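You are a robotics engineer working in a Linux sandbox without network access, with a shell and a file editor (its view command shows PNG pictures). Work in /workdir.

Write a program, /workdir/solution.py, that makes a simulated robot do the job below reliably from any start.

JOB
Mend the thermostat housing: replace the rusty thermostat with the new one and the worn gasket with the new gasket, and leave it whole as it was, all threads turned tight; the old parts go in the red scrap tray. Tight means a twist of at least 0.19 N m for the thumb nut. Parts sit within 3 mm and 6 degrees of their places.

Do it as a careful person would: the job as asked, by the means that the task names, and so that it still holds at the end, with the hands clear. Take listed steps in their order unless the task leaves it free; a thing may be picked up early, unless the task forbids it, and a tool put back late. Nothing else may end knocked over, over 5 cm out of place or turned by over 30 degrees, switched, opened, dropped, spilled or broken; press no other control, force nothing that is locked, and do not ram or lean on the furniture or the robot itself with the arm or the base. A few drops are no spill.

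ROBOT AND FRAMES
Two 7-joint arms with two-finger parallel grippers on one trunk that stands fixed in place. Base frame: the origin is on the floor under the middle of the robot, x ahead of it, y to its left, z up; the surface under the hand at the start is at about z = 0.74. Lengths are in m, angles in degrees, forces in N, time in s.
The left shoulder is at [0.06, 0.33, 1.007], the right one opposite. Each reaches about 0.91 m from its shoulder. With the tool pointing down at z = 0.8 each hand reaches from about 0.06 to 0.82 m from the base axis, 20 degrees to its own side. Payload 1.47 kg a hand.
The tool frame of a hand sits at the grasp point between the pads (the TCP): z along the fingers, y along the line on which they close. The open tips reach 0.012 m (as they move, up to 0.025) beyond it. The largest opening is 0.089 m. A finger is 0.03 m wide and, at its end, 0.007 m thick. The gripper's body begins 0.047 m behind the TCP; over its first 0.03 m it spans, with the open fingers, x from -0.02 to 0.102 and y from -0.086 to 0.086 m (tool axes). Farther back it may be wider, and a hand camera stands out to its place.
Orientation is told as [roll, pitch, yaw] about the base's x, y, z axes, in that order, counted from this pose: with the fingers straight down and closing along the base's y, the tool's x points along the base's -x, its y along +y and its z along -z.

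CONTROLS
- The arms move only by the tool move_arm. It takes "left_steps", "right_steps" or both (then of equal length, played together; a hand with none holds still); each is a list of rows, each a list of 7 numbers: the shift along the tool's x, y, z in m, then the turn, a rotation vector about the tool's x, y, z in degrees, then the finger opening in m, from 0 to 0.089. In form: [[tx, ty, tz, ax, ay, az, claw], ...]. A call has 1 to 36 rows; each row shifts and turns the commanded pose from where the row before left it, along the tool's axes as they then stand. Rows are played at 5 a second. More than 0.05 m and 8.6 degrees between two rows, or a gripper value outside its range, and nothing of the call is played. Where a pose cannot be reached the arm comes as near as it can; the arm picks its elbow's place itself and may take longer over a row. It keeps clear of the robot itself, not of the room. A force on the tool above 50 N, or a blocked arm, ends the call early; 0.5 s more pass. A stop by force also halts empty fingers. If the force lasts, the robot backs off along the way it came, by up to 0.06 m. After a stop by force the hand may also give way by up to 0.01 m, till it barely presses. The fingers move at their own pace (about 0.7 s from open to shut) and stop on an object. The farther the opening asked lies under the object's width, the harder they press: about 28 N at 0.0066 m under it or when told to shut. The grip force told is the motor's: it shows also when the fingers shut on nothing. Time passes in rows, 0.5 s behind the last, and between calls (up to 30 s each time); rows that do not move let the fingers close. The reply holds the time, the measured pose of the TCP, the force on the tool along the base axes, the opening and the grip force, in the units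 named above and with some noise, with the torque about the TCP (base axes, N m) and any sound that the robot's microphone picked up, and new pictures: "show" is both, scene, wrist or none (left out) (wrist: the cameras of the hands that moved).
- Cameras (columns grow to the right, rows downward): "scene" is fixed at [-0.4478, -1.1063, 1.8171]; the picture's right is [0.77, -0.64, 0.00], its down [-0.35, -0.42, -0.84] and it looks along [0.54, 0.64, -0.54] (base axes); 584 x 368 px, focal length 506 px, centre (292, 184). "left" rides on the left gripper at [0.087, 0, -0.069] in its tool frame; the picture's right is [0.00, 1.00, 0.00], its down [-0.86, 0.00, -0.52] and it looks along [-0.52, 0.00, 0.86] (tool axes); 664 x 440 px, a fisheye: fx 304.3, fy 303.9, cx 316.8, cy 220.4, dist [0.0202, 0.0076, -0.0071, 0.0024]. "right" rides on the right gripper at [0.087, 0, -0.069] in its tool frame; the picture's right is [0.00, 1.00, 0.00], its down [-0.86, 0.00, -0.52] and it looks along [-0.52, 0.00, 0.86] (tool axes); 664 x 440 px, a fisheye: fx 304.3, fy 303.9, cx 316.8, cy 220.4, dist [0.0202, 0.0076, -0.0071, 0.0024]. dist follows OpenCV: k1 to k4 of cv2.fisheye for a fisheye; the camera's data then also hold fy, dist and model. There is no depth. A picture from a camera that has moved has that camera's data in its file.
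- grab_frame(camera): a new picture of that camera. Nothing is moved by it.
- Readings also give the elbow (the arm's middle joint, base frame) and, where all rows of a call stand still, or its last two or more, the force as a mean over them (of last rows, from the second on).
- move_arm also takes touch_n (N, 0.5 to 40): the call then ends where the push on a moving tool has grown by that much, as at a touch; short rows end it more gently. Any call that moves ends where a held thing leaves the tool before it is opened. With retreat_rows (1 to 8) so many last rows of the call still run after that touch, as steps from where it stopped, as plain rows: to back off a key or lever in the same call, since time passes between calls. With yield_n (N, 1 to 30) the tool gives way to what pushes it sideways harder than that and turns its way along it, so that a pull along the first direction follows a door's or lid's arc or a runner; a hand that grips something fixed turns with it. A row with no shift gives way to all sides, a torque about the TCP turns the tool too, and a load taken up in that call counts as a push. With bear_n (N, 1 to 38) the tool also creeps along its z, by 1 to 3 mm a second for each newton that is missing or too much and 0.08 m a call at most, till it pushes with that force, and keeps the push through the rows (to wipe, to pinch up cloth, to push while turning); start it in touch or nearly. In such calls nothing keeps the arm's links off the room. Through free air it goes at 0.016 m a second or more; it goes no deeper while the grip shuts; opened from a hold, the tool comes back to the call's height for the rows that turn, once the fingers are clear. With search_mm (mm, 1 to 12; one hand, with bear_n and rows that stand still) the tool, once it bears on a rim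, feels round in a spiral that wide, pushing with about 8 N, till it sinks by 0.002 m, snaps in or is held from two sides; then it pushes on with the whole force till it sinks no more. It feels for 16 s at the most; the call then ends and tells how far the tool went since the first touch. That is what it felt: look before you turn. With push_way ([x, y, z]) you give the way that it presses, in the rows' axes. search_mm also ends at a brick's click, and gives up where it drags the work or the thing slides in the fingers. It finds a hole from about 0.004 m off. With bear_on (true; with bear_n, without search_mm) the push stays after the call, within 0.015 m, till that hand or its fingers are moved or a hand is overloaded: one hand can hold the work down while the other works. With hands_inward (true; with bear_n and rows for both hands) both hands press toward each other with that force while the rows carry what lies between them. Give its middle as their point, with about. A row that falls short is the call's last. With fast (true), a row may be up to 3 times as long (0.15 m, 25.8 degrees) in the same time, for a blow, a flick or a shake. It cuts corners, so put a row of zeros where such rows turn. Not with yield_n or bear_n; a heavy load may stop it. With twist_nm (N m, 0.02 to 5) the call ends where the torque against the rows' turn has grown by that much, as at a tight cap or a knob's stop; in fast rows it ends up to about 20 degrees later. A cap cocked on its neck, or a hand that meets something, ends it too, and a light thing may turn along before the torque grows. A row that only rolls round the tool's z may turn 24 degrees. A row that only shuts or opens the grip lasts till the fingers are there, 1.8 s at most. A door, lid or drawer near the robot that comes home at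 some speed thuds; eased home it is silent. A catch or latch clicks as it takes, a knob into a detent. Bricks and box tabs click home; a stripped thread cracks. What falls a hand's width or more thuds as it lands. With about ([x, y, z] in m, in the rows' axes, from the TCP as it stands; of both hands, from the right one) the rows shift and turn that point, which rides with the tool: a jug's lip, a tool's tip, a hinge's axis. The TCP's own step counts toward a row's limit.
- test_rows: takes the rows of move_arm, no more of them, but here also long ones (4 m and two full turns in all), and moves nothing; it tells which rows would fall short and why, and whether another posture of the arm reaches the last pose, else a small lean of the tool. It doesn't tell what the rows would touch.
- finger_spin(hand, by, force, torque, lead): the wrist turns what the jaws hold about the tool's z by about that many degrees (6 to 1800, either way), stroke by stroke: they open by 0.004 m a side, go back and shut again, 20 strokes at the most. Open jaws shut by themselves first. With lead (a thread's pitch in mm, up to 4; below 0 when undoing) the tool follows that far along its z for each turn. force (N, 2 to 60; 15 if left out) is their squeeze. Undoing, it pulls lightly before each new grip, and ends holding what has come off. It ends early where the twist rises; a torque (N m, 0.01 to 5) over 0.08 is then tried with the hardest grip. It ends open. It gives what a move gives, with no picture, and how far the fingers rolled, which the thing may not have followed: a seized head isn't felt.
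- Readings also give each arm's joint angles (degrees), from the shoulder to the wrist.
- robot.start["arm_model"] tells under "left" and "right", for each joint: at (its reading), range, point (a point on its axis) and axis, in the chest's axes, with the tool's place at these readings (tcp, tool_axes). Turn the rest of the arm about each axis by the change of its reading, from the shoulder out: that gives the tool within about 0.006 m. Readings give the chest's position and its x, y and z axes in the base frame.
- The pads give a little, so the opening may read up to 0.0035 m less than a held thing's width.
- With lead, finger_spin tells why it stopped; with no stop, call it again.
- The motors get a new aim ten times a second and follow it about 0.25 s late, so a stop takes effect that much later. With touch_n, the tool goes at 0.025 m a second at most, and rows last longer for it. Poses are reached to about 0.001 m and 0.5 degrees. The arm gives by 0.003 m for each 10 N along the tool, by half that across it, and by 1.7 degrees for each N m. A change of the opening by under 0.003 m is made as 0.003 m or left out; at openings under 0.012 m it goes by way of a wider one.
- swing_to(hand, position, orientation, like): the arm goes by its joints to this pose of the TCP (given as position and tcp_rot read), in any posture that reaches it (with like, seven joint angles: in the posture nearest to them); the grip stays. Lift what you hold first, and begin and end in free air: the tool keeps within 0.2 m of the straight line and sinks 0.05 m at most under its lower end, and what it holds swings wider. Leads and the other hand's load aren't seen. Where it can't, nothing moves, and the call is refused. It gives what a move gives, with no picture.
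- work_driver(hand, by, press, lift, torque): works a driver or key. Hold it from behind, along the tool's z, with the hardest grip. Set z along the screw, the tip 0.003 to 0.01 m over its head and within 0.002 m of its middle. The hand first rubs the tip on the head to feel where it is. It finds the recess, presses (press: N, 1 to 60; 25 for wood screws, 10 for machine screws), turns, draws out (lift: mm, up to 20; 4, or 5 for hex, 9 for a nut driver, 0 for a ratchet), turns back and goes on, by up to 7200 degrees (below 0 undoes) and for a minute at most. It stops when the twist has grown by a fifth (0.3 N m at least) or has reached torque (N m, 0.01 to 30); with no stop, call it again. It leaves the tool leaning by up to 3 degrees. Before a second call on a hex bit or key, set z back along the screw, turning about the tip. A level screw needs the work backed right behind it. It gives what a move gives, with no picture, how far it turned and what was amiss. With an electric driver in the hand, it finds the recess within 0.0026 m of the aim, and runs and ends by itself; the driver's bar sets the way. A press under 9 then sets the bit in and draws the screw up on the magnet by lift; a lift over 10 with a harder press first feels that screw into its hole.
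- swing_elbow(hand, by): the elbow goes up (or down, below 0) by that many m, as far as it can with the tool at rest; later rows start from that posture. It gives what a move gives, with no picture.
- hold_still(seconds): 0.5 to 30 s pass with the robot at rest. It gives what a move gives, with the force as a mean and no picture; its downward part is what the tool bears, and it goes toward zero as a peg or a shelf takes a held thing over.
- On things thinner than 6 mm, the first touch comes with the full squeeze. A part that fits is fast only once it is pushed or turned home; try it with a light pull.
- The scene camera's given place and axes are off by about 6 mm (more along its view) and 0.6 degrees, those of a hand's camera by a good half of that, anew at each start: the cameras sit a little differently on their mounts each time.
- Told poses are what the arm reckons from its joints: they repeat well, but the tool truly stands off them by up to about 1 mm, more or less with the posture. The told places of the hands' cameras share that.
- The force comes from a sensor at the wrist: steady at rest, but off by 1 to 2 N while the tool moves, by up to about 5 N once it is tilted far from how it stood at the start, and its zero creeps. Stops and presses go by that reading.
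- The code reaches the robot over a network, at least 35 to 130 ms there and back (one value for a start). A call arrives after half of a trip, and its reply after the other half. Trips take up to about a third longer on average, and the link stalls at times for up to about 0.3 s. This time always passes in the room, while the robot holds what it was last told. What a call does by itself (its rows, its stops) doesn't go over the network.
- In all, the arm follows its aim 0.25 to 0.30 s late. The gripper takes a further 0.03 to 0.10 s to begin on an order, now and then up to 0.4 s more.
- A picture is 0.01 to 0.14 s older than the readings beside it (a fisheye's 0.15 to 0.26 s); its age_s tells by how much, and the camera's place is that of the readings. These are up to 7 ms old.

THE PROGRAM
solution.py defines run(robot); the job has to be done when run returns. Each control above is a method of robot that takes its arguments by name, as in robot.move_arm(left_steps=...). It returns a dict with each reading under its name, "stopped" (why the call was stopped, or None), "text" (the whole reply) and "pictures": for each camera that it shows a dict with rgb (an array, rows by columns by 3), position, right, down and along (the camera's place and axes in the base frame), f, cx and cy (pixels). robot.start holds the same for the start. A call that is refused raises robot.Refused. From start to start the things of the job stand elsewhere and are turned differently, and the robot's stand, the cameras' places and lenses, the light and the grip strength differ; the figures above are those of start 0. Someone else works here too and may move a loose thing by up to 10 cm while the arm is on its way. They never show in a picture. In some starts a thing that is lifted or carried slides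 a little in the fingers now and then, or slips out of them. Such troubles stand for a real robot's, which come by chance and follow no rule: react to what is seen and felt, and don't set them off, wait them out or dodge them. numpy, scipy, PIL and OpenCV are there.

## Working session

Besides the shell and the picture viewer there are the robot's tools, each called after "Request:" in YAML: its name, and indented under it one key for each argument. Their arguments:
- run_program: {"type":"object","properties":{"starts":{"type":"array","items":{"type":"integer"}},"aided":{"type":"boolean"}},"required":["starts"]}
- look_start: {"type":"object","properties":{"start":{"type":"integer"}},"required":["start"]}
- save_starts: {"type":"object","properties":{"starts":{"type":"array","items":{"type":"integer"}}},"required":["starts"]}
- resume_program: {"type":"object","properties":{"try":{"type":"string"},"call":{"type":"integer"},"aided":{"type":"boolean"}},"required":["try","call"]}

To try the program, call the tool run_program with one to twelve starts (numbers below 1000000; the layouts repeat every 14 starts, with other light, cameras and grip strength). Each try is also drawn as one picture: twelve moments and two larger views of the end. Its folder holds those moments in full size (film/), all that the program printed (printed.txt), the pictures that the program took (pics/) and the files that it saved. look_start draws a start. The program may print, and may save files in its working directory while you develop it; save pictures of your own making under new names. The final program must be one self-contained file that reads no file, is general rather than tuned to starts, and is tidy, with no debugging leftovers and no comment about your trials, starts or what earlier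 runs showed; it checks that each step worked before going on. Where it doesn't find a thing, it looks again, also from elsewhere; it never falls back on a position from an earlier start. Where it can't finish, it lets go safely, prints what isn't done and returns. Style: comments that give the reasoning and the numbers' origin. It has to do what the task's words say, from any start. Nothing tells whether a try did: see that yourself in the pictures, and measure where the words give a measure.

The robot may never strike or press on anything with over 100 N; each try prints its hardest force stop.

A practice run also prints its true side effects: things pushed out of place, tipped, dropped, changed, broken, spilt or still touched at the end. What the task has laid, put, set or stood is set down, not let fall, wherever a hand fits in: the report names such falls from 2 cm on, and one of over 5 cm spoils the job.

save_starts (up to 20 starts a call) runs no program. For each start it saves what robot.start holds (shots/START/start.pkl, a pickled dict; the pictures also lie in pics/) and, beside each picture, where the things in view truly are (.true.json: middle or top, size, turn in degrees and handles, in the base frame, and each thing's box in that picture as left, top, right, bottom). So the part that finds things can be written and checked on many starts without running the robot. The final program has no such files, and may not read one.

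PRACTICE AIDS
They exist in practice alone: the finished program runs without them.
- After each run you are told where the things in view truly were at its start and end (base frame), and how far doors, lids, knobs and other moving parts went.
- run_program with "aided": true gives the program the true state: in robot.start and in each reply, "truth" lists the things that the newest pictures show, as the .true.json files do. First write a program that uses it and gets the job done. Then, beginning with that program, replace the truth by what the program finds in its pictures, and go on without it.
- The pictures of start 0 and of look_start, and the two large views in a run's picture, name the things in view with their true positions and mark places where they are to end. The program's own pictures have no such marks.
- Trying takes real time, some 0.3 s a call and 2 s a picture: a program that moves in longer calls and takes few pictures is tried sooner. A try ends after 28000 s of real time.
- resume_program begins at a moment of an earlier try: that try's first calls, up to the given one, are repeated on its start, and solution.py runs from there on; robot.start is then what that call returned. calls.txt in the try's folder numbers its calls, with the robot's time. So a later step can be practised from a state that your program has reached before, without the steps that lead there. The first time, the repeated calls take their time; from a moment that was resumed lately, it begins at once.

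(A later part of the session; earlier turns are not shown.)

Request:
run_program:
  starts: [0,1,2,3,4,5,6,7,8,9,10,11]
  aided: true

```text
start 0: the program ran to its end; ended at 21 s after 5 calls; force stops 0; side effects: none; picture: runs/027_start0/film.png
truly, at the start (base frame, m): new thermostat middle [0.439, -0.057, 0.763], turned 178.0 degrees; new gasket middle [0.487, -0.345, 0.746], turned -150.0 degrees; water outlet middle [0.65, 0.12, 0.855], turned -90.0 degrees; thumb nut middle [0.645, 0.174, 0.834], turned -90.0 degrees; thumb nut middle [0.645, 0.066, 0.834], turned -90.0 degrees; worn gasket middle [0.645, 0.12, 0.81], turned -90.0 degrees; red scrap tray top [0.567, 0.419, 0.744], turned -60.0 degrees; red scrap tray middle [0.567, 0.419, 0.752], turned -60.0 degrees; ribbed board middle [0.499, -0.25, 0.748], turned -69.0 degrees; drilled block middle [0.625, -0.09, 0.756], turned -90.0 degrees
truly, at the end (base frame, m): new thermostat middle [0.439, -0.057, 0.763], turned 178.0 degrees; new gasket middle [0.487, -0.345, 0.746], turned -150.0 degrees; water outlet middle [0.65, 0.12, 0.855], turned -90.0 degrees; thumb nut middle [0.645, 0.174, 0.834], turned -90.0 degrees; thumb nut middle [0.645, 0.066, 0.834], turned -90.0 degrees; worn gasket middle [0.645, 0.12, 0.81], turned -90.0 degrees; red scrap tray top [0.567, 0.419, 0.744], turned -60.0 degrees; drilled block middle [0.625, -0.09, 0.756], turned -90.0 degrees; thermostat leaflet middle [0.91, 0.178, 0.873], turned -103.0 degrees; belt pulley middle [0.393, -0.318, 0.749], turned -71.0 degrees; red scrap tray middle [0.567, 0.419, 0.752], turned -60.0 degrees; ribbed board middle [0.499, -0.25, 0.748], turned -69.0 degrees
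Traceback (most recent call last):
  File "solution.py", line 1795, in run
    try: _run(SPY)
         ~~~~^^^^^
  File "solution.py", line 1733, in run
    Job(robot).mend()
    ~~~~~~~~~~~~~~~^^
  File "solution.py", line 1722, in mend
    steps[0][1]()
    ~~~~~~~~~~~^^
  File "solution.py", line 1676, in lay_aside
    self.bring(part, partial(self.bench_places, part), self.set_down, self.bench.laid_aside, square=True)
    ~~~~~~~~~~^^^^^^^^^^^^^^^^^^^^^^^^^^^^^^^^^^^^^^^^^^^^^^^^^^^^^^^^^^^^^^^^^^^^^^^^^^^^^^^^^^^^^^^^^^^
  File "solution.py", line 1665, in bring
    self.persist(part.name, attempt)
    ~~~~~~~~~~~~^^^^^^^^^^^^^^^^^^^^
  File "solution.py", line 1573, in persist
    if attempt():
       ~~~~~~~^^
  File "solution.py", line 1662, in attempt
    self.pick(part, stop)
    ~~~~~~~~~^^^^^^^^^^^^
  File "solution.py", line 1803, in pick
    if RNG[0] is None: RNG[0]=np.random.default_rng(int(abs(s.hands[0].home[0,3])*1e7)+SALT)
                                                            ^^^^^^^^^^^^^^^
AttributeError: 'Hand' object has no attribute 'home'

start 1: the program ran to its end; ended at 22 s after 5 calls; force stops 0; side effects: none; picture: runs/027_start1/film.png
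truly, at the start (base frame, m): new thermostat middle [0.668, -0.269, 0.763], turned -130.0 degrees; new gasket middle [0.605, -0.451, 0.758], turned 163.0 degrees; water outlet middle [0.6, -0.03, 0.855], turned -90.0 degrees; thumb nut middle [0.595, 0.024, 0.834], turned -90.0 degrees; thumb nut middle [0.595, -0.084, 0.834], turned -90.0 degrees; worn gasket middle [0.595, -0.03, 0.81], turned -90.0 degrees; red scrap tray top [0.586, 0.217, 0.744], turned -69.0 degrees; red scrap tray middle [0.586, 0.217, 0.752], turned -69.0 degrees
truly, at the end (base frame, m): new thermostat middle [0.668, -0.269, 0.763], turned -130.0 degrees; new gasket middle [0.605, -0.451, 0.758], turned 163.0 degrees; water outlet middle [0.6, -0.03, 0.855], turned -90.0 degrees; thumb nut middle [0.595, 0.024, 0.834], turned -90.0 degrees; thumb nut middle [0.595, -0.084, 0.834], turned -90.0 degrees; worn gasket middle [0.595, -0.03, 0.81], turned -90.0 degrees; red scrap tray top [0.586, 0.217, 0.744], turned -69.0 degrees; drilled block middle [0.575, -0.24, 0.756], turned -90.0 degrees; thermostat leaflet middle [0.862, -0.04, 0.873], turned -85.0 degrees; red scrap tray middle [0.586, 0.217, 0.752], turned -69.0 degrees; belt pulley middle [0.467, -0.43, 0.749], turned -92.0 degrees; ribbed board middle [0.597, -0.393, 0.748], turned -92.0 degrees
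Traceback (most recent call last):
  File "solution.py", line 1795, in run
    try: _run(SPY)
         ~~~~^^^^^
  File "solution.py", line 1733, in run
    Job(robot).mend()
    ~~~~~~~~~~~~~~~^^
  File "solution.py", line 1722, in mend
    steps[0][1]()
    ~~~~~~~~~~~^^
  File "solution.py", line 1676, in lay_aside
    self.bring(part, partial(self.bench_places, part), self.set_down, self.bench.laid_aside, square=True)
    ~~~~~~~~~~^^^^^^^^^^^^^^^^^^^^^^^^^^^^^^^^^^^^^^^^^^^^^^^^^^^^^^^^^^^^^^^^^^^^^^^^^^^^^^^^^^^^^^^^^^^
  File "solution.py", line 1665, in bring
    self.persist(part.name, attempt)
    ~~~~~~~~~~~~^^^^^^^^^^^^^^^^^^^^
  File "solution.py", line 1573, in persist
    if attempt():
       ~~~~~~~^^
  File "solution.py", line 1662, in attempt
    self.pick(part, stop)
    ~~~~~~~~~^^^^^^^^^^^^
  File "solution.py", line 1803, in pick
    if RNG[0] is None: RNG[0]=np.random.default_rng(int(abs(s.hands[0].home[0,3])*1e7)+SALT)
                                                            ^^^^^^^^^^^^^^^
AttributeError: 'Hand' object has no attribute 'home'

start 2: the program ran to its end; ended at 21 s after 5 calls; force stops 0; side effects: none; picture: runs/027_start2/film.png
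truly, at the start (base frame, m): new thermostat middle [0.466, -0.072, 0.763], turned -80.0 degrees; new gasket middle [0.661, -0.432, 0.756], turned -80.0 degrees; water outlet middle [0.65, 0.02, 0.855], turned -90.0 degrees; thumb nut middle [0.645, 0.074, 0.834], turned -90.0 degrees; thumb nut middle [0.645, -0.034, 0.834], turned -90.0 degrees; worn gasket middle [0.645, 0.02, 0.81], turned -90.0 degrees; red scrap tray top [0.777, 0.227, 0.744], turned -84.0 degrees; drilled block middle [0.625, -0.19, 0.756], turned -90.0 degrees; belt pulley middle [0.517, -0.38, 0.749], turned -92.0 degrees
truly, at the end (base frame, m): new thermostat middle [0.466, -0.072, 0.763], turned -80.0 degrees; new gasket middle [0.661, -0.432, 0.756], turned -80.0 degrees; water outlet middle [0.65, 0.02, 0.855], turned -90.0 degrees; thumb nut middle [0.645, 0.074, 0.834], turned -90.0 degrees; thumb nut middle [0.645, -0.034, 0.834], turned -90.0 degrees; worn gasket middle [0.645, 0.02, 0.81], turned -90.0 degrees; red scrap tray top [0.777, 0.227, 0.744], turned -84.0 degrees; drilled block middle [0.625, -0.19, 0.756], turned -90.0 degrees; red scrap tray middle [0.777, 0.227, 0.752], turned -84.0 degrees; thermostat leaflet middle [1.029, 0.049, 0.873], turned -86.0 degrees; belt pulley middle [0.517, -0.38, 0.749], turned -92.0 degrees; ribbed board middle [0.665, -0.342, 0.748], turned -72.0 degrees
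Traceback (most recent call last):
  File "solution.py", line 1795, in run
    try: _run(SPY)
         ~~~~^^^^^
  File "solution.py", line 1733, in run
    Job(robot).mend()
    ~~~~~~~~~~~~~~~^^
  File "solution.py", line 1722, in mend
    steps[0][1]()
    ~~~~~~~~~~~^^
  File "solution.py", line 1676, in lay_aside
    self.bring(part, partial(self.bench_places, part), self.set_down, self.bench.laid_aside, square=True)
    ~~~~~~~~~~^^^^^^^^^^^^^^^^^^^^^^^^^^^^^^^^^^^^^^^^^^^^^^^^^^^^^^^^^^^^^^^^^^^^^^^^^^^^^^^^^^^^^^^^^^^
  File "solution.py", line 1665, in bring
    self.persist(part.name, attempt)
    ~~~~~~~~~~~~^^^^^^^^^^^^^^^^^^^^
  File "solution.py", line 1573, in persist
    if attempt():
       ~~~~~~~^^
  File "solution.py", line 1662, in attempt
    self.pick(part, stop)
    ~~~~~~~~~^^^^^^^^^^^^
  File "solution.py", line 1803, in pick
    if RNG[0] is None: RNG[0]=np.random.default_rng(int(abs(s.hands[0].home[0,3])*1e7)+SALT)
                                                            ^^^^^^^^^^^^^^^
AttributeError: 'Hand' object has no attribute 'home'

start 3: the program ran to its end; ended at 21 s after 5 calls; force stops 0; side effects: none; picture: runs/027_start3/film.png
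truly, at the start (base frame, m): new thermostat middle [0.647, -0.119, 0.763], turned -93.0 degrees; new gasket middle [0.344, -0.305, 0.756], turned 22.0 degrees; water outlet middle [0.55, -0.03, 0.855], turned -90.0 degrees; thumb nut middle [0.545, 0.024, 0.834], turned -90.0 degrees; thumb nut middle [0.545, -0.084, 0.834], turned -90.0 degrees; worn gasket middle [0.545, -0.03, 0.81], turned -90.0 degrees; red scrap tray top [0.575, 0.211, 0.744], turned -126.0 degrees; red scrap tray middle [0.575, 0.211, 0.752], turned -126.0 degrees; drilled block middle [0.525, -0.24, 0.756], turned -90.0 degrees
truly, at the end (base frame, m): new thermostat middle [0.647, -0.119, 0.763], turned -93.0 degrees; new gasket middle [0.344, -0.305, 0.756], turned 22.0 degrees; water outlet middle [0.55, -0.03, 0.855], turned -90.0 degrees; thumb nut middle [0.545, 0.024, 0.834], turned -90.0 degrees; thumb nut middle [0.545, -0.084, 0.834], turned -90.0 degrees; worn gasket middle [0.545, -0.03, 0.81], turned -90.0 degrees; red scrap tray top [0.575, 0.211, 0.744], turned -126.0 degrees; drilled block middle [0.525, -0.24, 0.756], turned -90.0 degrees; red scrap tray middle [0.575, 0.211, 0.752], turned -126.0 degrees; belt pulley middle [0.302, -0.341, 0.749], turned -93.0 degrees; thermostat leaflet middle [0.925, -0.106, 0.873], turned -91.0 degrees; ribbed board middle [0.54, -0.405, 0.748], turned -90.0 degrees
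Traceback (most recent call last):
  File "solution.py", line 1795, in run
    try: _run(SPY)
         ~~~~^^^^^
  File "solution.py", line 1733, in run
    Job(robot).mend()
    ~~~~~~~~~~~~~~~^^
  File "solution.py", line 1722, in mend
    steps[0][1]()
    ~~~~~~~~~~~^^
  File "solution.py", line 1676, in lay_aside
    self.bring(part, partial(self.bench_places, part), self.set_down, self.bench.laid_aside, square=True)
    ~~~~~~~~~~^^^^^^^^^^^^^^^^^^^^^^^^^^^^^^^^^^^^^^^^^^^^^^^^^^^^^^^^^^^^^^^^^^^^^^^^^^^^^^^^^^^^^^^^^^^
  File "solution.py", line 1665, in bring
    self.persist(part.name, attempt)
    ~~~~~~~~~~~~^^^^^^^^^^^^^^^^^^^^
  File "solution.py", line 1573, in persist
    if attempt():
       ~~~~~~~^^
  File "solution.py", line 1662, in attempt
    self.pick(part, stop)
    ~~~~~~~~~^^^^^^^^^^^^
  File "solution.py", line 1803, in pick
    if RNG[0] is None: RNG[0]=np.random.default_rng(int(abs(s.hands[0].home[0,3])*1e7)+SALT)
                                                            ^^^^^^^^^^^^^^^
AttributeError: 'Hand' object has no attribute 'home'

start 4: the program ran to its end; ended at 21 s after 5 calls; force stops 0; side effects: none; picture: runs/027_start4/film.png
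truly, at the start (base frame, m): new thermostat middle [0.485, 0.088, 0.763], turned -166.0 degrees; new gasket middle [0.628, -0.265, 0.757], turned -63.0 degrees; water outlet middle [0.6, 0.17, 0.855], turned -90.0 degrees; thumb nut middle [0.595, 0.224, 0.834], turned -90.0 degrees; thumb nut middle [0.595, 0.116, 0.834], turned -90.0 degrees; worn gasket middle [0.595, 0.17, 0.81], turned -90.0 degrees; red scrap tray top [0.562, 0.42, 0.744], turned -50.0 degrees; belt pulley middle [0.467, -0.23, 0.749], turned -92.0 degrees; drilled block middle [0.575, -0.04, 0.756], turned -90.0 degrees; red scrap tray middle [0.562, 0.42, 0.752], turned -50.0 degrees
truly, at the end (base frame, m): new thermostat middle [0.485, 0.088, 0.763], turned -166.0 degrees; new gasket middle [0.628, -0.265, 0.757], turned -63.0 degrees; water outlet middle [0.6, 0.17, 0.855], turned -90.0 degrees; thumb nut middle [0.595, 0.224, 0.834], turned -90.0 degrees; thumb nut middle [0.595, 0.116, 0.834], turned -90.0 degrees; worn gasket middle [0.595, 0.17, 0.81], turned -90.0 degrees; red scrap tray top [0.562, 0.42, 0.744], turned -50.0 degrees; drilled block middle [0.575, -0.04, 0.756], turned -90.0 degrees; thermostat leaflet middle [0.869, 0.059, 0.873], turned -98.0 degrees; red scrap tray middle [0.562, 0.42, 0.752], turned -50.0 degrees; belt pulley middle [0.467, -0.23, 0.749], turned -92.0 degrees; ribbed board middle [0.652, -0.212, 0.748], turned -67.0 degrees
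Traceback (most recent call last):
  File "solution.py", line 1795, in run
    try: _run(SPY)
         ~~~~^^^^^
  File "solution.py", line 1733, in run
    Job(robot).mend()
    ~~~~~~~~~~~~~~~^^
  File "solution.py", line 1722, in mend
    steps[0][1]()
    ~~~~~~~~~~~^^
  File "solution.py", line 1676, in lay_aside
    self.bring(part, partial(self.bench_places, part), self.set_down, self.bench.laid_aside, square=True)
    ~~~~~~~~~~^^^^^^^^^^^^^^^^^^^^^^^^^^^^^^^^^^^^^^^^^^^^^^^^^^^^^^^^^^^^^^^^^^^^^^^^^^^^^^^^^^^^^^^^^^^
  File "solution.py", line 1665, in bring
    self.persist(part.name, attempt)
    ~~~~~~~~~~~~^^^^^^^^^^^^^^^^^^^^
  File "solution.py", line 1573, in persist
    if attempt():
       ~~~~~~~^^
  File "solution.py", line 1662, in attempt
    self.pick(part, stop)
    ~~~~~~~~~^^^^^^^^^^^^
  File "solution.py", line 1803, in pick
    if RNG[0] is None: RNG[0]=np.random.default_rng(int(abs(s.hands[0].home[0,3])*1e7)+SALT)
                                                            ^^^^^^^^^^^^^^^
AttributeError: 'Hand' object has no attribute 'home'

start 5: the program ran to its end; ended at 21 s after 5 calls; force stops 0; side effects: none; picture: runs/027_start5/film.png
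truly, at the start (base frame, m): new thermostat middle [0.611, -0.226, 0.763], turned -79.0 degrees; new gasket middle [0.596, -0.473, 0.757], turned 90.0 degrees; water outlet middle [0.55, -0.03, 0.855], turned -90.0 degrees; thumb nut middle [0.545, 0.024, 0.834], turned -90.0 degrees; thumb nut middle [0.545, -0.084, 0.834], turned -90.0 degrees; worn gasket middle [0.545, -0.03, 0.81], turned -90.0 degrees; red scrap tray top [0.61, 0.243, 0.744], turned -72.0 degrees
truly, at the end (base frame, m): new thermostat middle [0.611, -0.226, 0.763], turned -79.0 degrees; new gasket middle [0.596, -0.473, 0.757], turned 90.0 degrees; water outlet middle [0.55, -0.03, 0.855], turned -90.0 degrees; thumb nut middle [0.545, 0.024, 0.834], turned -90.0 degrees; thumb nut middle [0.545, -0.084, 0.834], turned -90.0 degrees; worn gasket middle [0.545, -0.03, 0.81], turned -90.0 degrees; red scrap tray top [0.61, 0.243, 0.744], turned -72.0 degrees; drilled block middle [0.525, -0.24, 0.756], turned -90.0 degrees; thermostat leaflet middle [0.783, -0.155, 0.873], turned -95.0 degrees; red scrap tray middle [0.61, 0.243, 0.752], turned -72.0 degrees; belt pulley middle [0.417, -0.43, 0.749], turned -92.0 degrees; ribbed board middle [0.555, -0.417, 0.748], turned -60.0 degrees
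Traceback (most recent call last):
  File "solution.py", line 1795, in run
    try: _run(SPY)
         ~~~~^^^^^
  File "solution.py", line 1733, in run
    Job(robot).mend()
    ~~~~~~~~~~~~~~~^^
  File "solution.py", line 1722, in mend
    steps[0][1]()
    ~~~~~~~~~~~^^
  File "solution.py", line 1676, in lay_aside
    self.bring(part, partial(self.bench_places, part), self.set_down, self.bench.laid_aside, square=True)
    ~~~~~~~~~~^^^^^^^^^^^^^^^^^^^^^^^^^^^^^^^^^^^^^^^^^^^^^^^^^^^^^^^^^^^^^^^^^^^^^^^^^^^^^^^^^^^^^^^^^^^
  File "solution.py", line 1665, in bring
    self.persist(part.name, attempt)
    ~~~~~~~~~~~~^^^^^^^^^^^^^^^^^^^^
  File "solution.py", line 1573, in persist
    if attempt():
       ~~~~~~~^^
  File "solution.py", line 1662, in attempt
    self.pick(part, stop)
    ~~~~~~~~~^^^^^^^^^^^^
  File "solution.py", line 1803, in pick
    if RNG[0] is None: RNG[0]=np.random.default_rng(int(abs(s.hands[0].home[0,3])*1e7)+SALT)
                                                            ^^^^^^^^^^^^^^^
AttributeError: 'Hand' object has no attribute 'home'

start 6: the program ran to its end; ended at 21 s after 5 calls; force stops 0; side effects: none; picture: runs/027_start6/film.png
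truly, at the start (base frame, m): new thermostat middle [0.466, 0.053, 0.763], turned 147.0 degrees; new gasket middle [0.678, -0.242, 0.757], turned 103.0 degrees; water outlet middle [0.65, 0.17, 0.855], turned -90.0 degrees; thumb nut middle [0.645, 0.224, 0.834], turned -90.0 degrees; thumb nut middle [0.645, 0.116, 0.834], turned -90.0 degrees; worn gasket middle [0.645, 0.17, 0.81], turned -90.0 degrees; red scrap tray top [0.751, 0.452, 0.744], turned -121.0 degrees
truly, at the end (base frame, m): new thermostat middle [0.466, 0.053, 0.763], turned 147.0 degrees; new gasket middle [0.678, -0.242, 0.757], turned 103.0 degrees; water outlet middle [0.65, 0.17, 0.855], turned -90.0 degrees; thumb nut middle [0.645, 0.224, 0.834], turned -90.0 degrees; thumb nut middle [0.645, 0.116, 0.834], turned -90.0 degrees; worn gasket middle [0.645, 0.17, 0.81], turned -90.0 degrees; red scrap tray top [0.751, 0.452, 0.744], turned -121.0 degrees; drilled block middle [0.625, -0.04, 0.756], turned -90.0 degrees; red scrap tray middle [0.751, 0.452, 0.752], turned -121.0 degrees; thermostat leaflet middle [1.0, 0.04, 0.873], turned -106.0 degrees; ribbed board middle [0.639, -0.175, 0.748], turned -77.0 degrees
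Traceback (most recent call last):
  File "solution.py", line 1795, in run
    try: _run(SPY)
         ~~~~^^^^^
  File "solution.py", line 1733, in run
    Job(robot).mend()
    ~~~~~~~~~~~~~~~^^
  File "solution.py", line 1722, in mend
    steps[0][1]()
    ~~~~~~~~~~~^^
  File "solution.py", line 1676, in lay_aside
    self.bring(part, partial(self.bench_places, part), self.set_down, self.bench.laid_aside, square=True)
    ~~~~~~~~~~^^^^^^^^^^^^^^^^^^^^^^^^^^^^^^^^^^^^^^^^^^^^^^^^^^^^^^^^^^^^^^^^^^^^^^^^^^^^^^^^^^^^^^^^^^^
  File "solution.py", line 1665, in bring
    self.persist(part.name, attempt)
    ~~~~~~~~~~~~^^^^^^^^^^^^^^^^^^^^
  File "solution.py", line 1573, in persist
    if attempt():
       ~~~~~~~^^
  File "solution.py", line 1662, in attempt
    self.pick(part, stop)
    ~~~~~~~~~^^^^^^^^^^^^
  File "solution.py", line 1803, in pick
    if RNG[0] is None: RNG[0]=np.random.default_rng(int(abs(s.hands[0].home[0,3])*1e7)+SALT)
                                                            ^^^^^^^^^^^^^^^
AttributeError: 'Hand' object has no attribute 'home'

start 7: the program ran to its end; ended at 21 s after 5 calls; force stops 0; side effects: none; picture: runs/027_start7/film.png
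truly, at the start (base frame, m): new thermostat middle [0.501, 0.038, 0.763], turned 118.0 degrees; new gasket middle [0.761, -0.246, 0.757], turned 158.0 degrees; water outlet middle [0.65, 0.17, 0.855], turned -90.0 degrees; thumb nut middle [0.645, 0.224, 0.834], turned -90.0 degrees; thumb nut middle [0.645, 0.116, 0.834], turned -90.0 degrees; worn gasket middle [0.645, 0.17, 0.81], turned -90.0 degrees; red scrap tray top [0.76, 0.404, 0.744], turned -112.0 degrees; belt pulley middle [0.517, -0.23, 0.749], turned -92.0 degrees; drilled block middle [0.625, -0.04, 0.756], turned -90.0 degrees
truly, at the end (base frame, m): new thermostat middle [0.501, 0.038, 0.763], turned 118.0 degrees; new gasket middle [0.761, -0.246, 0.757], turned 158.0 degrees; water outlet middle [0.65, 0.17, 0.855], turned -90.0 degrees; thumb nut middle [0.645, 0.224, 0.834], turned -90.0 degrees; thumb nut middle [0.645, 0.116, 0.834], turned -90.0 degrees; worn gasket middle [0.645, 0.17, 0.81], turned -90.0 degrees; red scrap tray top [0.76, 0.404, 0.744], turned -112.0 degrees; drilled block middle [0.625, -0.04, 0.756], turned -90.0 degrees; red scrap tray middle [0.76, 0.404, 0.752], turned -112.0 degrees; thermostat leaflet middle [1.024, 0.178, 0.873], turned -96.0 degrees
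Traceback (most recent call last):
  File "solution.py", line 1795, in run
    try: _run(SPY)
         ~~~~^^^^^
  File "solution.py", line 1733, in run
    Job(robot).mend()
    ~~~~~~~~~~~~~~~^^
  File "solution.py", line 1722, in mend
    steps[0][1]()
    ~~~~~~~~~~~^^
  File "solution.py", line 1676, in lay_aside
    self.bring(part, partial(self.bench_places, part), self.set_down, self.bench.laid_aside, square=True)
    ~~~~~~~~~~^^^^^^^^^^^^^^^^^^^^^^^^^^^^^^^^^^^^^^^^^^^^^^^^^^^^^^^^^^^^^^^^^^^^^^^^^^^^^^^^^^^^^^^^^^^
  File "solution.py", line 1665, in bring
    self.persist(part.name, attempt)
    ~~~~~~~~~~~~^^^^^^^^^^^^^^^^^^^^
  File "solution.py", line 1573, in persist
    if attempt():
       ~~~~~~~^^
  File "solution.py", line 1662, in attempt
    self.pick(part, stop)
    ~~~~~~~~~^^^^^^^^^^^^
  File "solution.py", line 1803, in pick
    if RNG[0] is None: RNG[0]=np.random.default_rng(int(abs(s.hands[0].home[0,3])*1e7)+SALT)
                                                            ^^^^^^^^^^^^^^^
AttributeError: 'Hand' object has no attribute 'home'

start 8: the program ran to its end; ended at 21 s after 5 calls; force stops 0; side effects: none; picture: runs/027_start8/film.png
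truly, at the start (base frame, m): new thermostat middle [0.41, -0.084, 0.763], turned -2.0 degrees; new gasket middle [0.733, -0.364, 0.755], turned -59.0 degrees; water outlet middle [0.6, 0.07, 0.855], turned -90.0 degrees; thumb nut middle [0.595, 0.124, 0.834], turned -90.0 degrees; thumb nut middle [0.595, 0.016, 0.834], turned -90.0 degrees; worn gasket middle [0.595, 0.07, 0.81], turned -90.0 degrees; red scrap tray top [0.603, 0.318, 0.744], turned -77.0 degrees; drilled block middle [0.575, -0.14, 0.756], turned -90.0 degrees; red scrap tray middle [0.603, 0.318, 0.752], turned -77.0 degrees; belt pulley middle [0.467, -0.33, 0.749], turned -92.0 degrees
truly, at the end (base frame, m): new thermostat middle [0.41, -0.084, 0.763], turned -2.0 degrees; new gasket middle [0.733, -0.364, 0.755], turned -59.0 degrees; water outlet middle [0.6, 0.07, 0.855], turned -90.0 degrees; thumb nut middle [0.595, 0.124, 0.834], turned -90.0 degrees; thumb nut middle [0.595, 0.016, 0.834], turned -90.0 degrees; worn gasket middle [0.595, 0.07, 0.81], turned -90.0 degrees; red scrap tray top [0.603, 0.318, 0.744], turned -77.0 degrees; drilled block middle [0.575, -0.14, 0.756], turned -90.0 degrees; red scrap tray middle [0.603, 0.318, 0.752], turned -77.0 degrees; thermostat leaflet middle [0.916, 0.037, 0.873], turned -86.0 degrees; belt pulley middle [0.467, -0.33, 0.749], turned -92.0 degrees; ribbed board middle [0.698, -0.273, 0.748], turned -90.0 degrees
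Traceback (most recent call last):
  File "solution.py", line 1795, in run
    try: _run(SPY)
         ~~~~^^^^^
  File "solution.py", line 1733, in run
    Job(robot).mend()
    ~~~~~~~~~~~~~~~^^
  File "solution.py", line 1722, in mend
    steps[0][1]()
    ~~~~~~~~~~~^^
  File "solution.py", line 1676, in lay_aside
    self.bring(part, partial(self.bench_places, part), self.set_down, self.bench.laid_aside, square=True)
    ~~~~~~~~~~^^^^^^^^^^^^^^^^^^^^^^^^^^^^^^^^^^^^^^^^^^^^^^^^^^^^^^^^^^^^^^^^^^^^^^^^^^^^^^^^^^^^^^^^^^^
  File "solution.py", line 1665, in bring
    self.persist(part.name, attempt)
    ~~~~~~~~~~~~^^^^^^^^^^^^^^^^^^^^
  File "solution.py", line 1573, in persist
    if attempt():
       ~~~~~~~^^
  File "solution.py", line 1662, in attempt
    self.pick(part, stop)
    ~~~~~~~~~^^^^^^^^^^^^
  File "solution.py", line 1803, in pick
    if RNG[0] is None: RNG[0]=np.random.default_rng(int(abs(s.hands[0].home[0,3])*1e7)+SALT)
                                                            ^^^^^^^^^^^^^^^
AttributeError: 'Hand' object has no attribute 'home'

start 9: the program ran to its end; ended at 22 s after 5 calls; force stops 0; side effects: none; picture: runs/027_start9/film.png
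truly, at the start (base frame, m): new thermostat middle [0.485, -0.355, 0.763], turned 122.0 degrees; new gasket middle [0.542, -0.5, 0.762], turned 105.0 degrees; water outlet middle [0.6, -0.03, 0.855], turned -90.0 degrees; thumb nut middle [0.595, 0.024, 0.834], turned -90.0 degrees; thumb nut middle [0.595, -0.084, 0.834], turned -90.0 degrees; worn gasket middle [0.595, -0.03, 0.81], turned -90.0 degrees; red scrap tray top [0.664, 0.199, 0.744], turned -54.0 degrees; drilled block middle [0.575, -0.24, 0.756], turned -90.0 degrees; belt pulley middle [0.495, -0.5, 0.749], turned -69.0 degrees
truly, at the end (base frame, m): new thermostat middle [0.485, -0.355, 0.763], turned 122.0 degrees; new gasket middle [0.542, -0.5, 0.762], turned 105.0 degrees; water outlet middle [0.6, -0.03, 0.855], turned -90.0 degrees; thumb nut middle [0.595, 0.024, 0.834], turned -90.0 degrees; thumb nut middle [0.595, -0.084, 0.834], turned -90.0 degrees; worn gasket middle [0.595, -0.03, 0.81], turned -90.0 degrees; red scrap tray top [0.664, 0.199, 0.744], turned -54.0 degrees; drilled block middle [0.575, -0.24, 0.756], turned -90.0 degrees; red scrap tray middle [0.664, 0.199, 0.752], turned -54.0 degrees; belt pulley middle [0.495, -0.5, 0.749], turned -69.0 degrees; thermostat leaflet middle [0.97, -0.102, 0.873], turned -87.0 degrees; ribbed board middle [0.597, -0.427, 0.748], turned -66.0 degrees
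Traceback (most recent call last):
  File "solution.py", line 1795, in run
    try: _run(SPY)
         ~~~~^^^^^
  File "solution.py", line 1733, in run
    Job(robot).mend()
    ~~~~~~~~~~~~~~~^^
  File "solution.py", line 1722, in mend
    steps[0][1]()
    ~~~~~~~~~~~^^
  File "solution.py", line 1676, in lay_aside
    self.bring(part, partial(self.bench_places, part), self.set_down, self.bench.laid_aside, square=True)
    ~~~~~~~~~~^^^^^^^^^^^^^^^^^^^^^^^^^^^^^^^^^^^^^^^^^^^^^^^^^^^^^^^^^^^^^^^^^^^^^^^^^^^^^^^^^^^^^^^^^^^
  File "solution.py", line 1665, in bring
    self.persist(part.name, attempt)
    ~~~~~~~~~~~~^^^^^^^^^^^^^^^^^^^^
  File "solution.py", line 1573, in persist
    if attempt():
       ~~~~~~~^^
  File "solution.py", line 1662, in attempt
    self.pick(part, stop)
    ~~~~~~~~~^^^^^^^^^^^^
  File "solution.py", line 1803, in pick
    if RNG[0] is None: RNG[0]=np.random.default_rng(int(abs(s.hands[0].home[0,3])*1e7)+SALT)
                                                            ^^^^^^^^^^^^^^^
AttributeError: 'Hand' object has no attribute 'home'

start 10: the program ran to its end; ended at 22 s after 5 calls; force stops 0; side effects: none; picture: runs/027_start10/film.png
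truly, at the start (base frame, m): new thermostat middle [0.799, 0.015, 0.763], turned 4.0 degrees; new gasket middle [0.737, -0.276, 0.762], turned -70.0 degrees; water outlet middle [0.7, 0.12, 0.855], turned -90.0 degrees; thumb nut middle [0.695, 0.174, 0.834], turned -90.0 degrees; thumb nut middle [0.695, 0.066, 0.834], turned -90.0 degrees; worn gasket middle [0.695, 0.12, 0.81], turned -90.0 degrees; red scrap tray top [0.638, 0.387, 0.744], turned -100.0 degrees
truly, at the end (base frame, m): new thermostat middle [0.799, 0.015, 0.763], turned 4.0 degrees; new gasket middle [0.737, -0.276, 0.762], turned -70.0 degrees; water outlet middle [0.7, 0.12, 0.855], turned -90.0 degrees; thumb nut middle [0.695, 0.174, 0.834], turned -90.0 degrees; thumb nut middle [0.695, 0.066, 0.834], turned -90.0 degrees; worn gasket middle [0.695, 0.12, 0.81], turned -90.0 degrees; red scrap tray top [0.638, 0.387, 0.744], turned -100.0 degrees; drilled block middle [0.675, -0.09, 0.756], turned -90.0 degrees; thermostat leaflet middle [1.008, 0.045, 0.873], turned -76.0 degrees; red scrap tray middle [0.638, 0.387, 0.752], turned -100.0 degrees
Traceback (most recent call last):
  File "solution.py", line 1795, in run
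    try: _run(SPY)
         ~~~~^^^^^
  File "solution.py", line 1733, in run
    Job(robot).mend()
    ~~~~~~~~~~~~~~~^^
  File "solution.py", line 1722, in mend
    steps[0][1]()
    ~~~~~~~~~~~^^
  File "solution.py", line 1676, in lay_aside
    self.bring(part, partial(self.bench_places, part), self.set_down, self.bench.laid_aside, square=True)
    ~~~~~~~~~~^^^^^^^^^^^^^^^^^^^^^^^^^^^^^^^^^^^^^^^^^^^^^^^^^^^^^^^^^^^^^^^^^^^^^^^^^^^^^^^^^^^^^^^^^^^
  File "solution.py", line 1665, in bring
    self.persist(part.name, attempt)
    ~~~~~~~~~~~~^^^^^^^^^^^^^^^^^^^^
  File "solution.py", line 1573, in persist
    if attempt():
       ~~~~~~~^^
  File "solution.py", line 1662, in attempt
    self.pick(part, stop)
    ~~~~~~~~~^^^^^^^^^^^^
  File "solution.py", line 1803, in pick
    if RNG[0] is None: RNG[0]=np.random.default_rng(int(abs(s.hands[0].home[0,3])*1e7)+SALT)
                                                            ^^^^^^^^^^^^^^^
AttributeError: 'Hand' object has no attribute 'home'

start 11: the program ran to its end; ended at 21 s after 5 calls; force stops 0; side effects: none; picture: runs/027_start11/film.png
truly, at the start (base frame, m): new thermostat middle [0.426, -0.1, 0.763], turned -71.0 degrees; new gasket middle [0.556, -0.389, 0.757], turned 34.0 degrees; water outlet middle [0.6, 0.02, 0.855], turned -90.0 degrees; thumb nut middle [0.595, 0.074, 0.834], turned -90.0 degrees; thumb nut middle [0.595, -0.034, 0.834], turned -90.0 degrees; worn gasket middle [0.595, 0.02, 0.81], turned -90.0 degrees; red scrap tray top [0.484, 0.298, 0.744], turned -59.0 degrees
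truly, at the end (base frame, m): new thermostat middle [0.426, -0.1, 0.763], turned -71.0 degrees; new gasket middle [0.556, -0.389, 0.757], turned 34.0 degrees; water outlet middle [0.6, 0.02, 0.855], turned -90.0 degrees; thumb nut middle [0.595, 0.074, 0.834], turned -90.0 degrees; thumb nut middle [0.595, -0.034, 0.834], turned -90.0 degrees; worn gasket middle [0.595, 0.02, 0.81], turned -90.0 degrees; red scrap tray top [0.484, 0.298, 0.744], turned -59.0 degrees; drilled block middle [0.575, -0.19, 0.756], turned -90.0 degrees; thermostat leaflet middle [0.883, -0.115, 0.873], turned -75.0 degrees; red scrap tray middle [0.484, 0.298, 0.752], turned -59.0 degrees; belt pulley middle [0.467, -0.38, 0.749], turned -92.0 degrees; ribbed board middle [0.586, -0.356, 0.748], turned -80.0 degrees
Traceback (most recent call last):
  File "solution.py", line 1795, in run
    try: _run(SPY)
         ~~~~^^^^^
  File "solution.py", line 1733, in run
    Job(robot).mend()
    ~~~~~~~~~~~~~~~^^
  File "solution.py", line 1722, in mend
    steps[0][1]()
    ~~~~~~~~~~~^^
  File "solution.py", line 1676, in lay_aside
    self.bring(part, partial(self.bench_places, part), self.set_down, self.bench.laid_aside, square=True)
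    ~~~~~~~~~~^^^^^^^^^^^^^^^^^^^^^^^^^^^^^^^^^^^^^^^^^^^^^^^^^^^^^^^^^^^^^^^^^^^^^^^^^^^^^^^^^^^^^^^^^^^
  File "solution.py", line 1665, in bring
    self.persist(part.name, attempt)
    ~~~~~~~~~~~~^^^^^^^^^^^^^^^^^^^^
  File "solution.py", line 1573, in persist
    if attempt():
       ~~~~~~~^^
  File "solution.py", line 1662, in attempt
    self.pick(part, stop)
    ~~~~~~~~~^^^^^^^^^^^^
  File "solution.py", line 1803, in pick
    if RNG[0] is None: RNG[0]=np.random.default_rng(int(abs(s.hands[0].home[0,3])*1e7)+SALT)
                                                            ^^^^^^^^^^^^^^^
AttributeError: 'Hand' object has no attribute 'home'
```

```bash
cd /workdir; ls; ls dev dev/src; wc -l dev/src/*; cat dev/e4.py; cat dev/mk.sh dev/build.sh
```

```text
dev
pics
runs
shots
solution.py
start0
dev:
base.py
build.sh
devtail.py
dims.py
dv.py
e1.py
e2.py
e3.py
e4.py
ed.py
fake.py
geo.py
lg.sh
lib.py
maps.py
margins.py
mc.py
mk.sh
mkres.py
mont.py
mounts.pkl
old
src
src_bak1
t1.py
t10.py
t11.py
t12.py
t13.py
t14.py
t15.py
t16.py
t17.py
t18.py
t19.py
t2.py
t20.py
t21.py
t22.py
t23.py
t24.py
t25.py
t26.py
t27.py
t28.py
t3.py
t30.py
t31.py
t32.py
t33.py
t34.py
t35.py
t4.py
t5.py
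t6.py
t7.py
t8.py
t9.py

dev/src:
00_head.py
10_shapes.py
15_models.py
17_gripper.py
20_view.py
25_fit.py
30_hand.py
35_parts.py
40_bench.py
45_moves.py
50_job.py
90_run.py
   89 dev/src/00_head.py
  144 dev/src/10_shapes.py
   55 dev/src/15_models.py
   43 dev/src/17_gripper.py
   94 dev/src/20_view.py
  189 dev/src/25_fit.py
  190 dev/src/30_hand.py
  152 dev/src/35_parts.py
  171 dev/src/40_bench.py
  167 dev/src/45_moves.py
  435 dev/src/50_job.py
    4 dev/src/90_run.py
 1733 total

# fault injection for practice: let the held part go at a random moment of the carry
TIMER=[None]; COUNT=[0]; RNG=[None]
_pick=Job.__globals__['_Job'].pick
def pick(s,part,way):
    if RNG[0] is None: RNG[0]=np.random.default_rng(int(abs(s.hands[0].home[0,3])*1e7)+SALT)
    r=RNG[0]; high=part.underside(part.frame)>BENCH+0.02; TIMER[0]=None
    if COUNT[0]<MOST and r.uniform()<(P_HIGH if high else P_LOW): TIMER[0]=r.uniform(1.0,4.0) if high else r.uniform(1.5,5.5)
    return _pick(s,part,way)
_Job.pick=pick
_call=Hand.call
def call(h,control,**o):
    if h.part and TIMER[0] is not None:
        key=h.name+'_steps'
        if control=='swing_to':
            goal=pose(o['position'],Rotation.from_euler('xyz',o['orientation'],degrees=True).as_matrix()@DOWN)
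            rows=[[float(x) for x in (*r,h.opening)] for r in h.rows_to(goal)][:36]
        else: rows=[list(r) for r in o[key]]
        k=int(max(TIMER[0],0)/0.2); TIMER[0]-=0.2*len(rows)+0.3
        if o.get('show'): TIMER[0]=None
        elif k<len(rows):
            TIMER[0]=None; COUNT[0]+=1; rows=rows[:k+2]
            for r in rows[k:]: r[6]=min(h.grip.width+0.008,WIDE)
            log('INJECT',h.part.name); print('(injected)',h.part.name)
            h.robot.move_arm(**{key:rows+[[0,0,0,0,0,0,rows[-1][6]]]*2})
            return _call(h,'move_arm',**{key:[[0,0,0,0,0,0,h.opening]]})
    return _call(h,control,**o)
Hand.call=call
SALT,MOST,P_HIGH,P_LOW=1,5,0.45,0.25
#!/bin/bash
cd /workdir/dev; ./build.sh; cat lib.py devtail.py $1 > ../solution.py; cd ..; python3 -c "import solution"
#!/bin/bash
cd /workdir/dev; cat src/[0-9]*.py > lib.py
```

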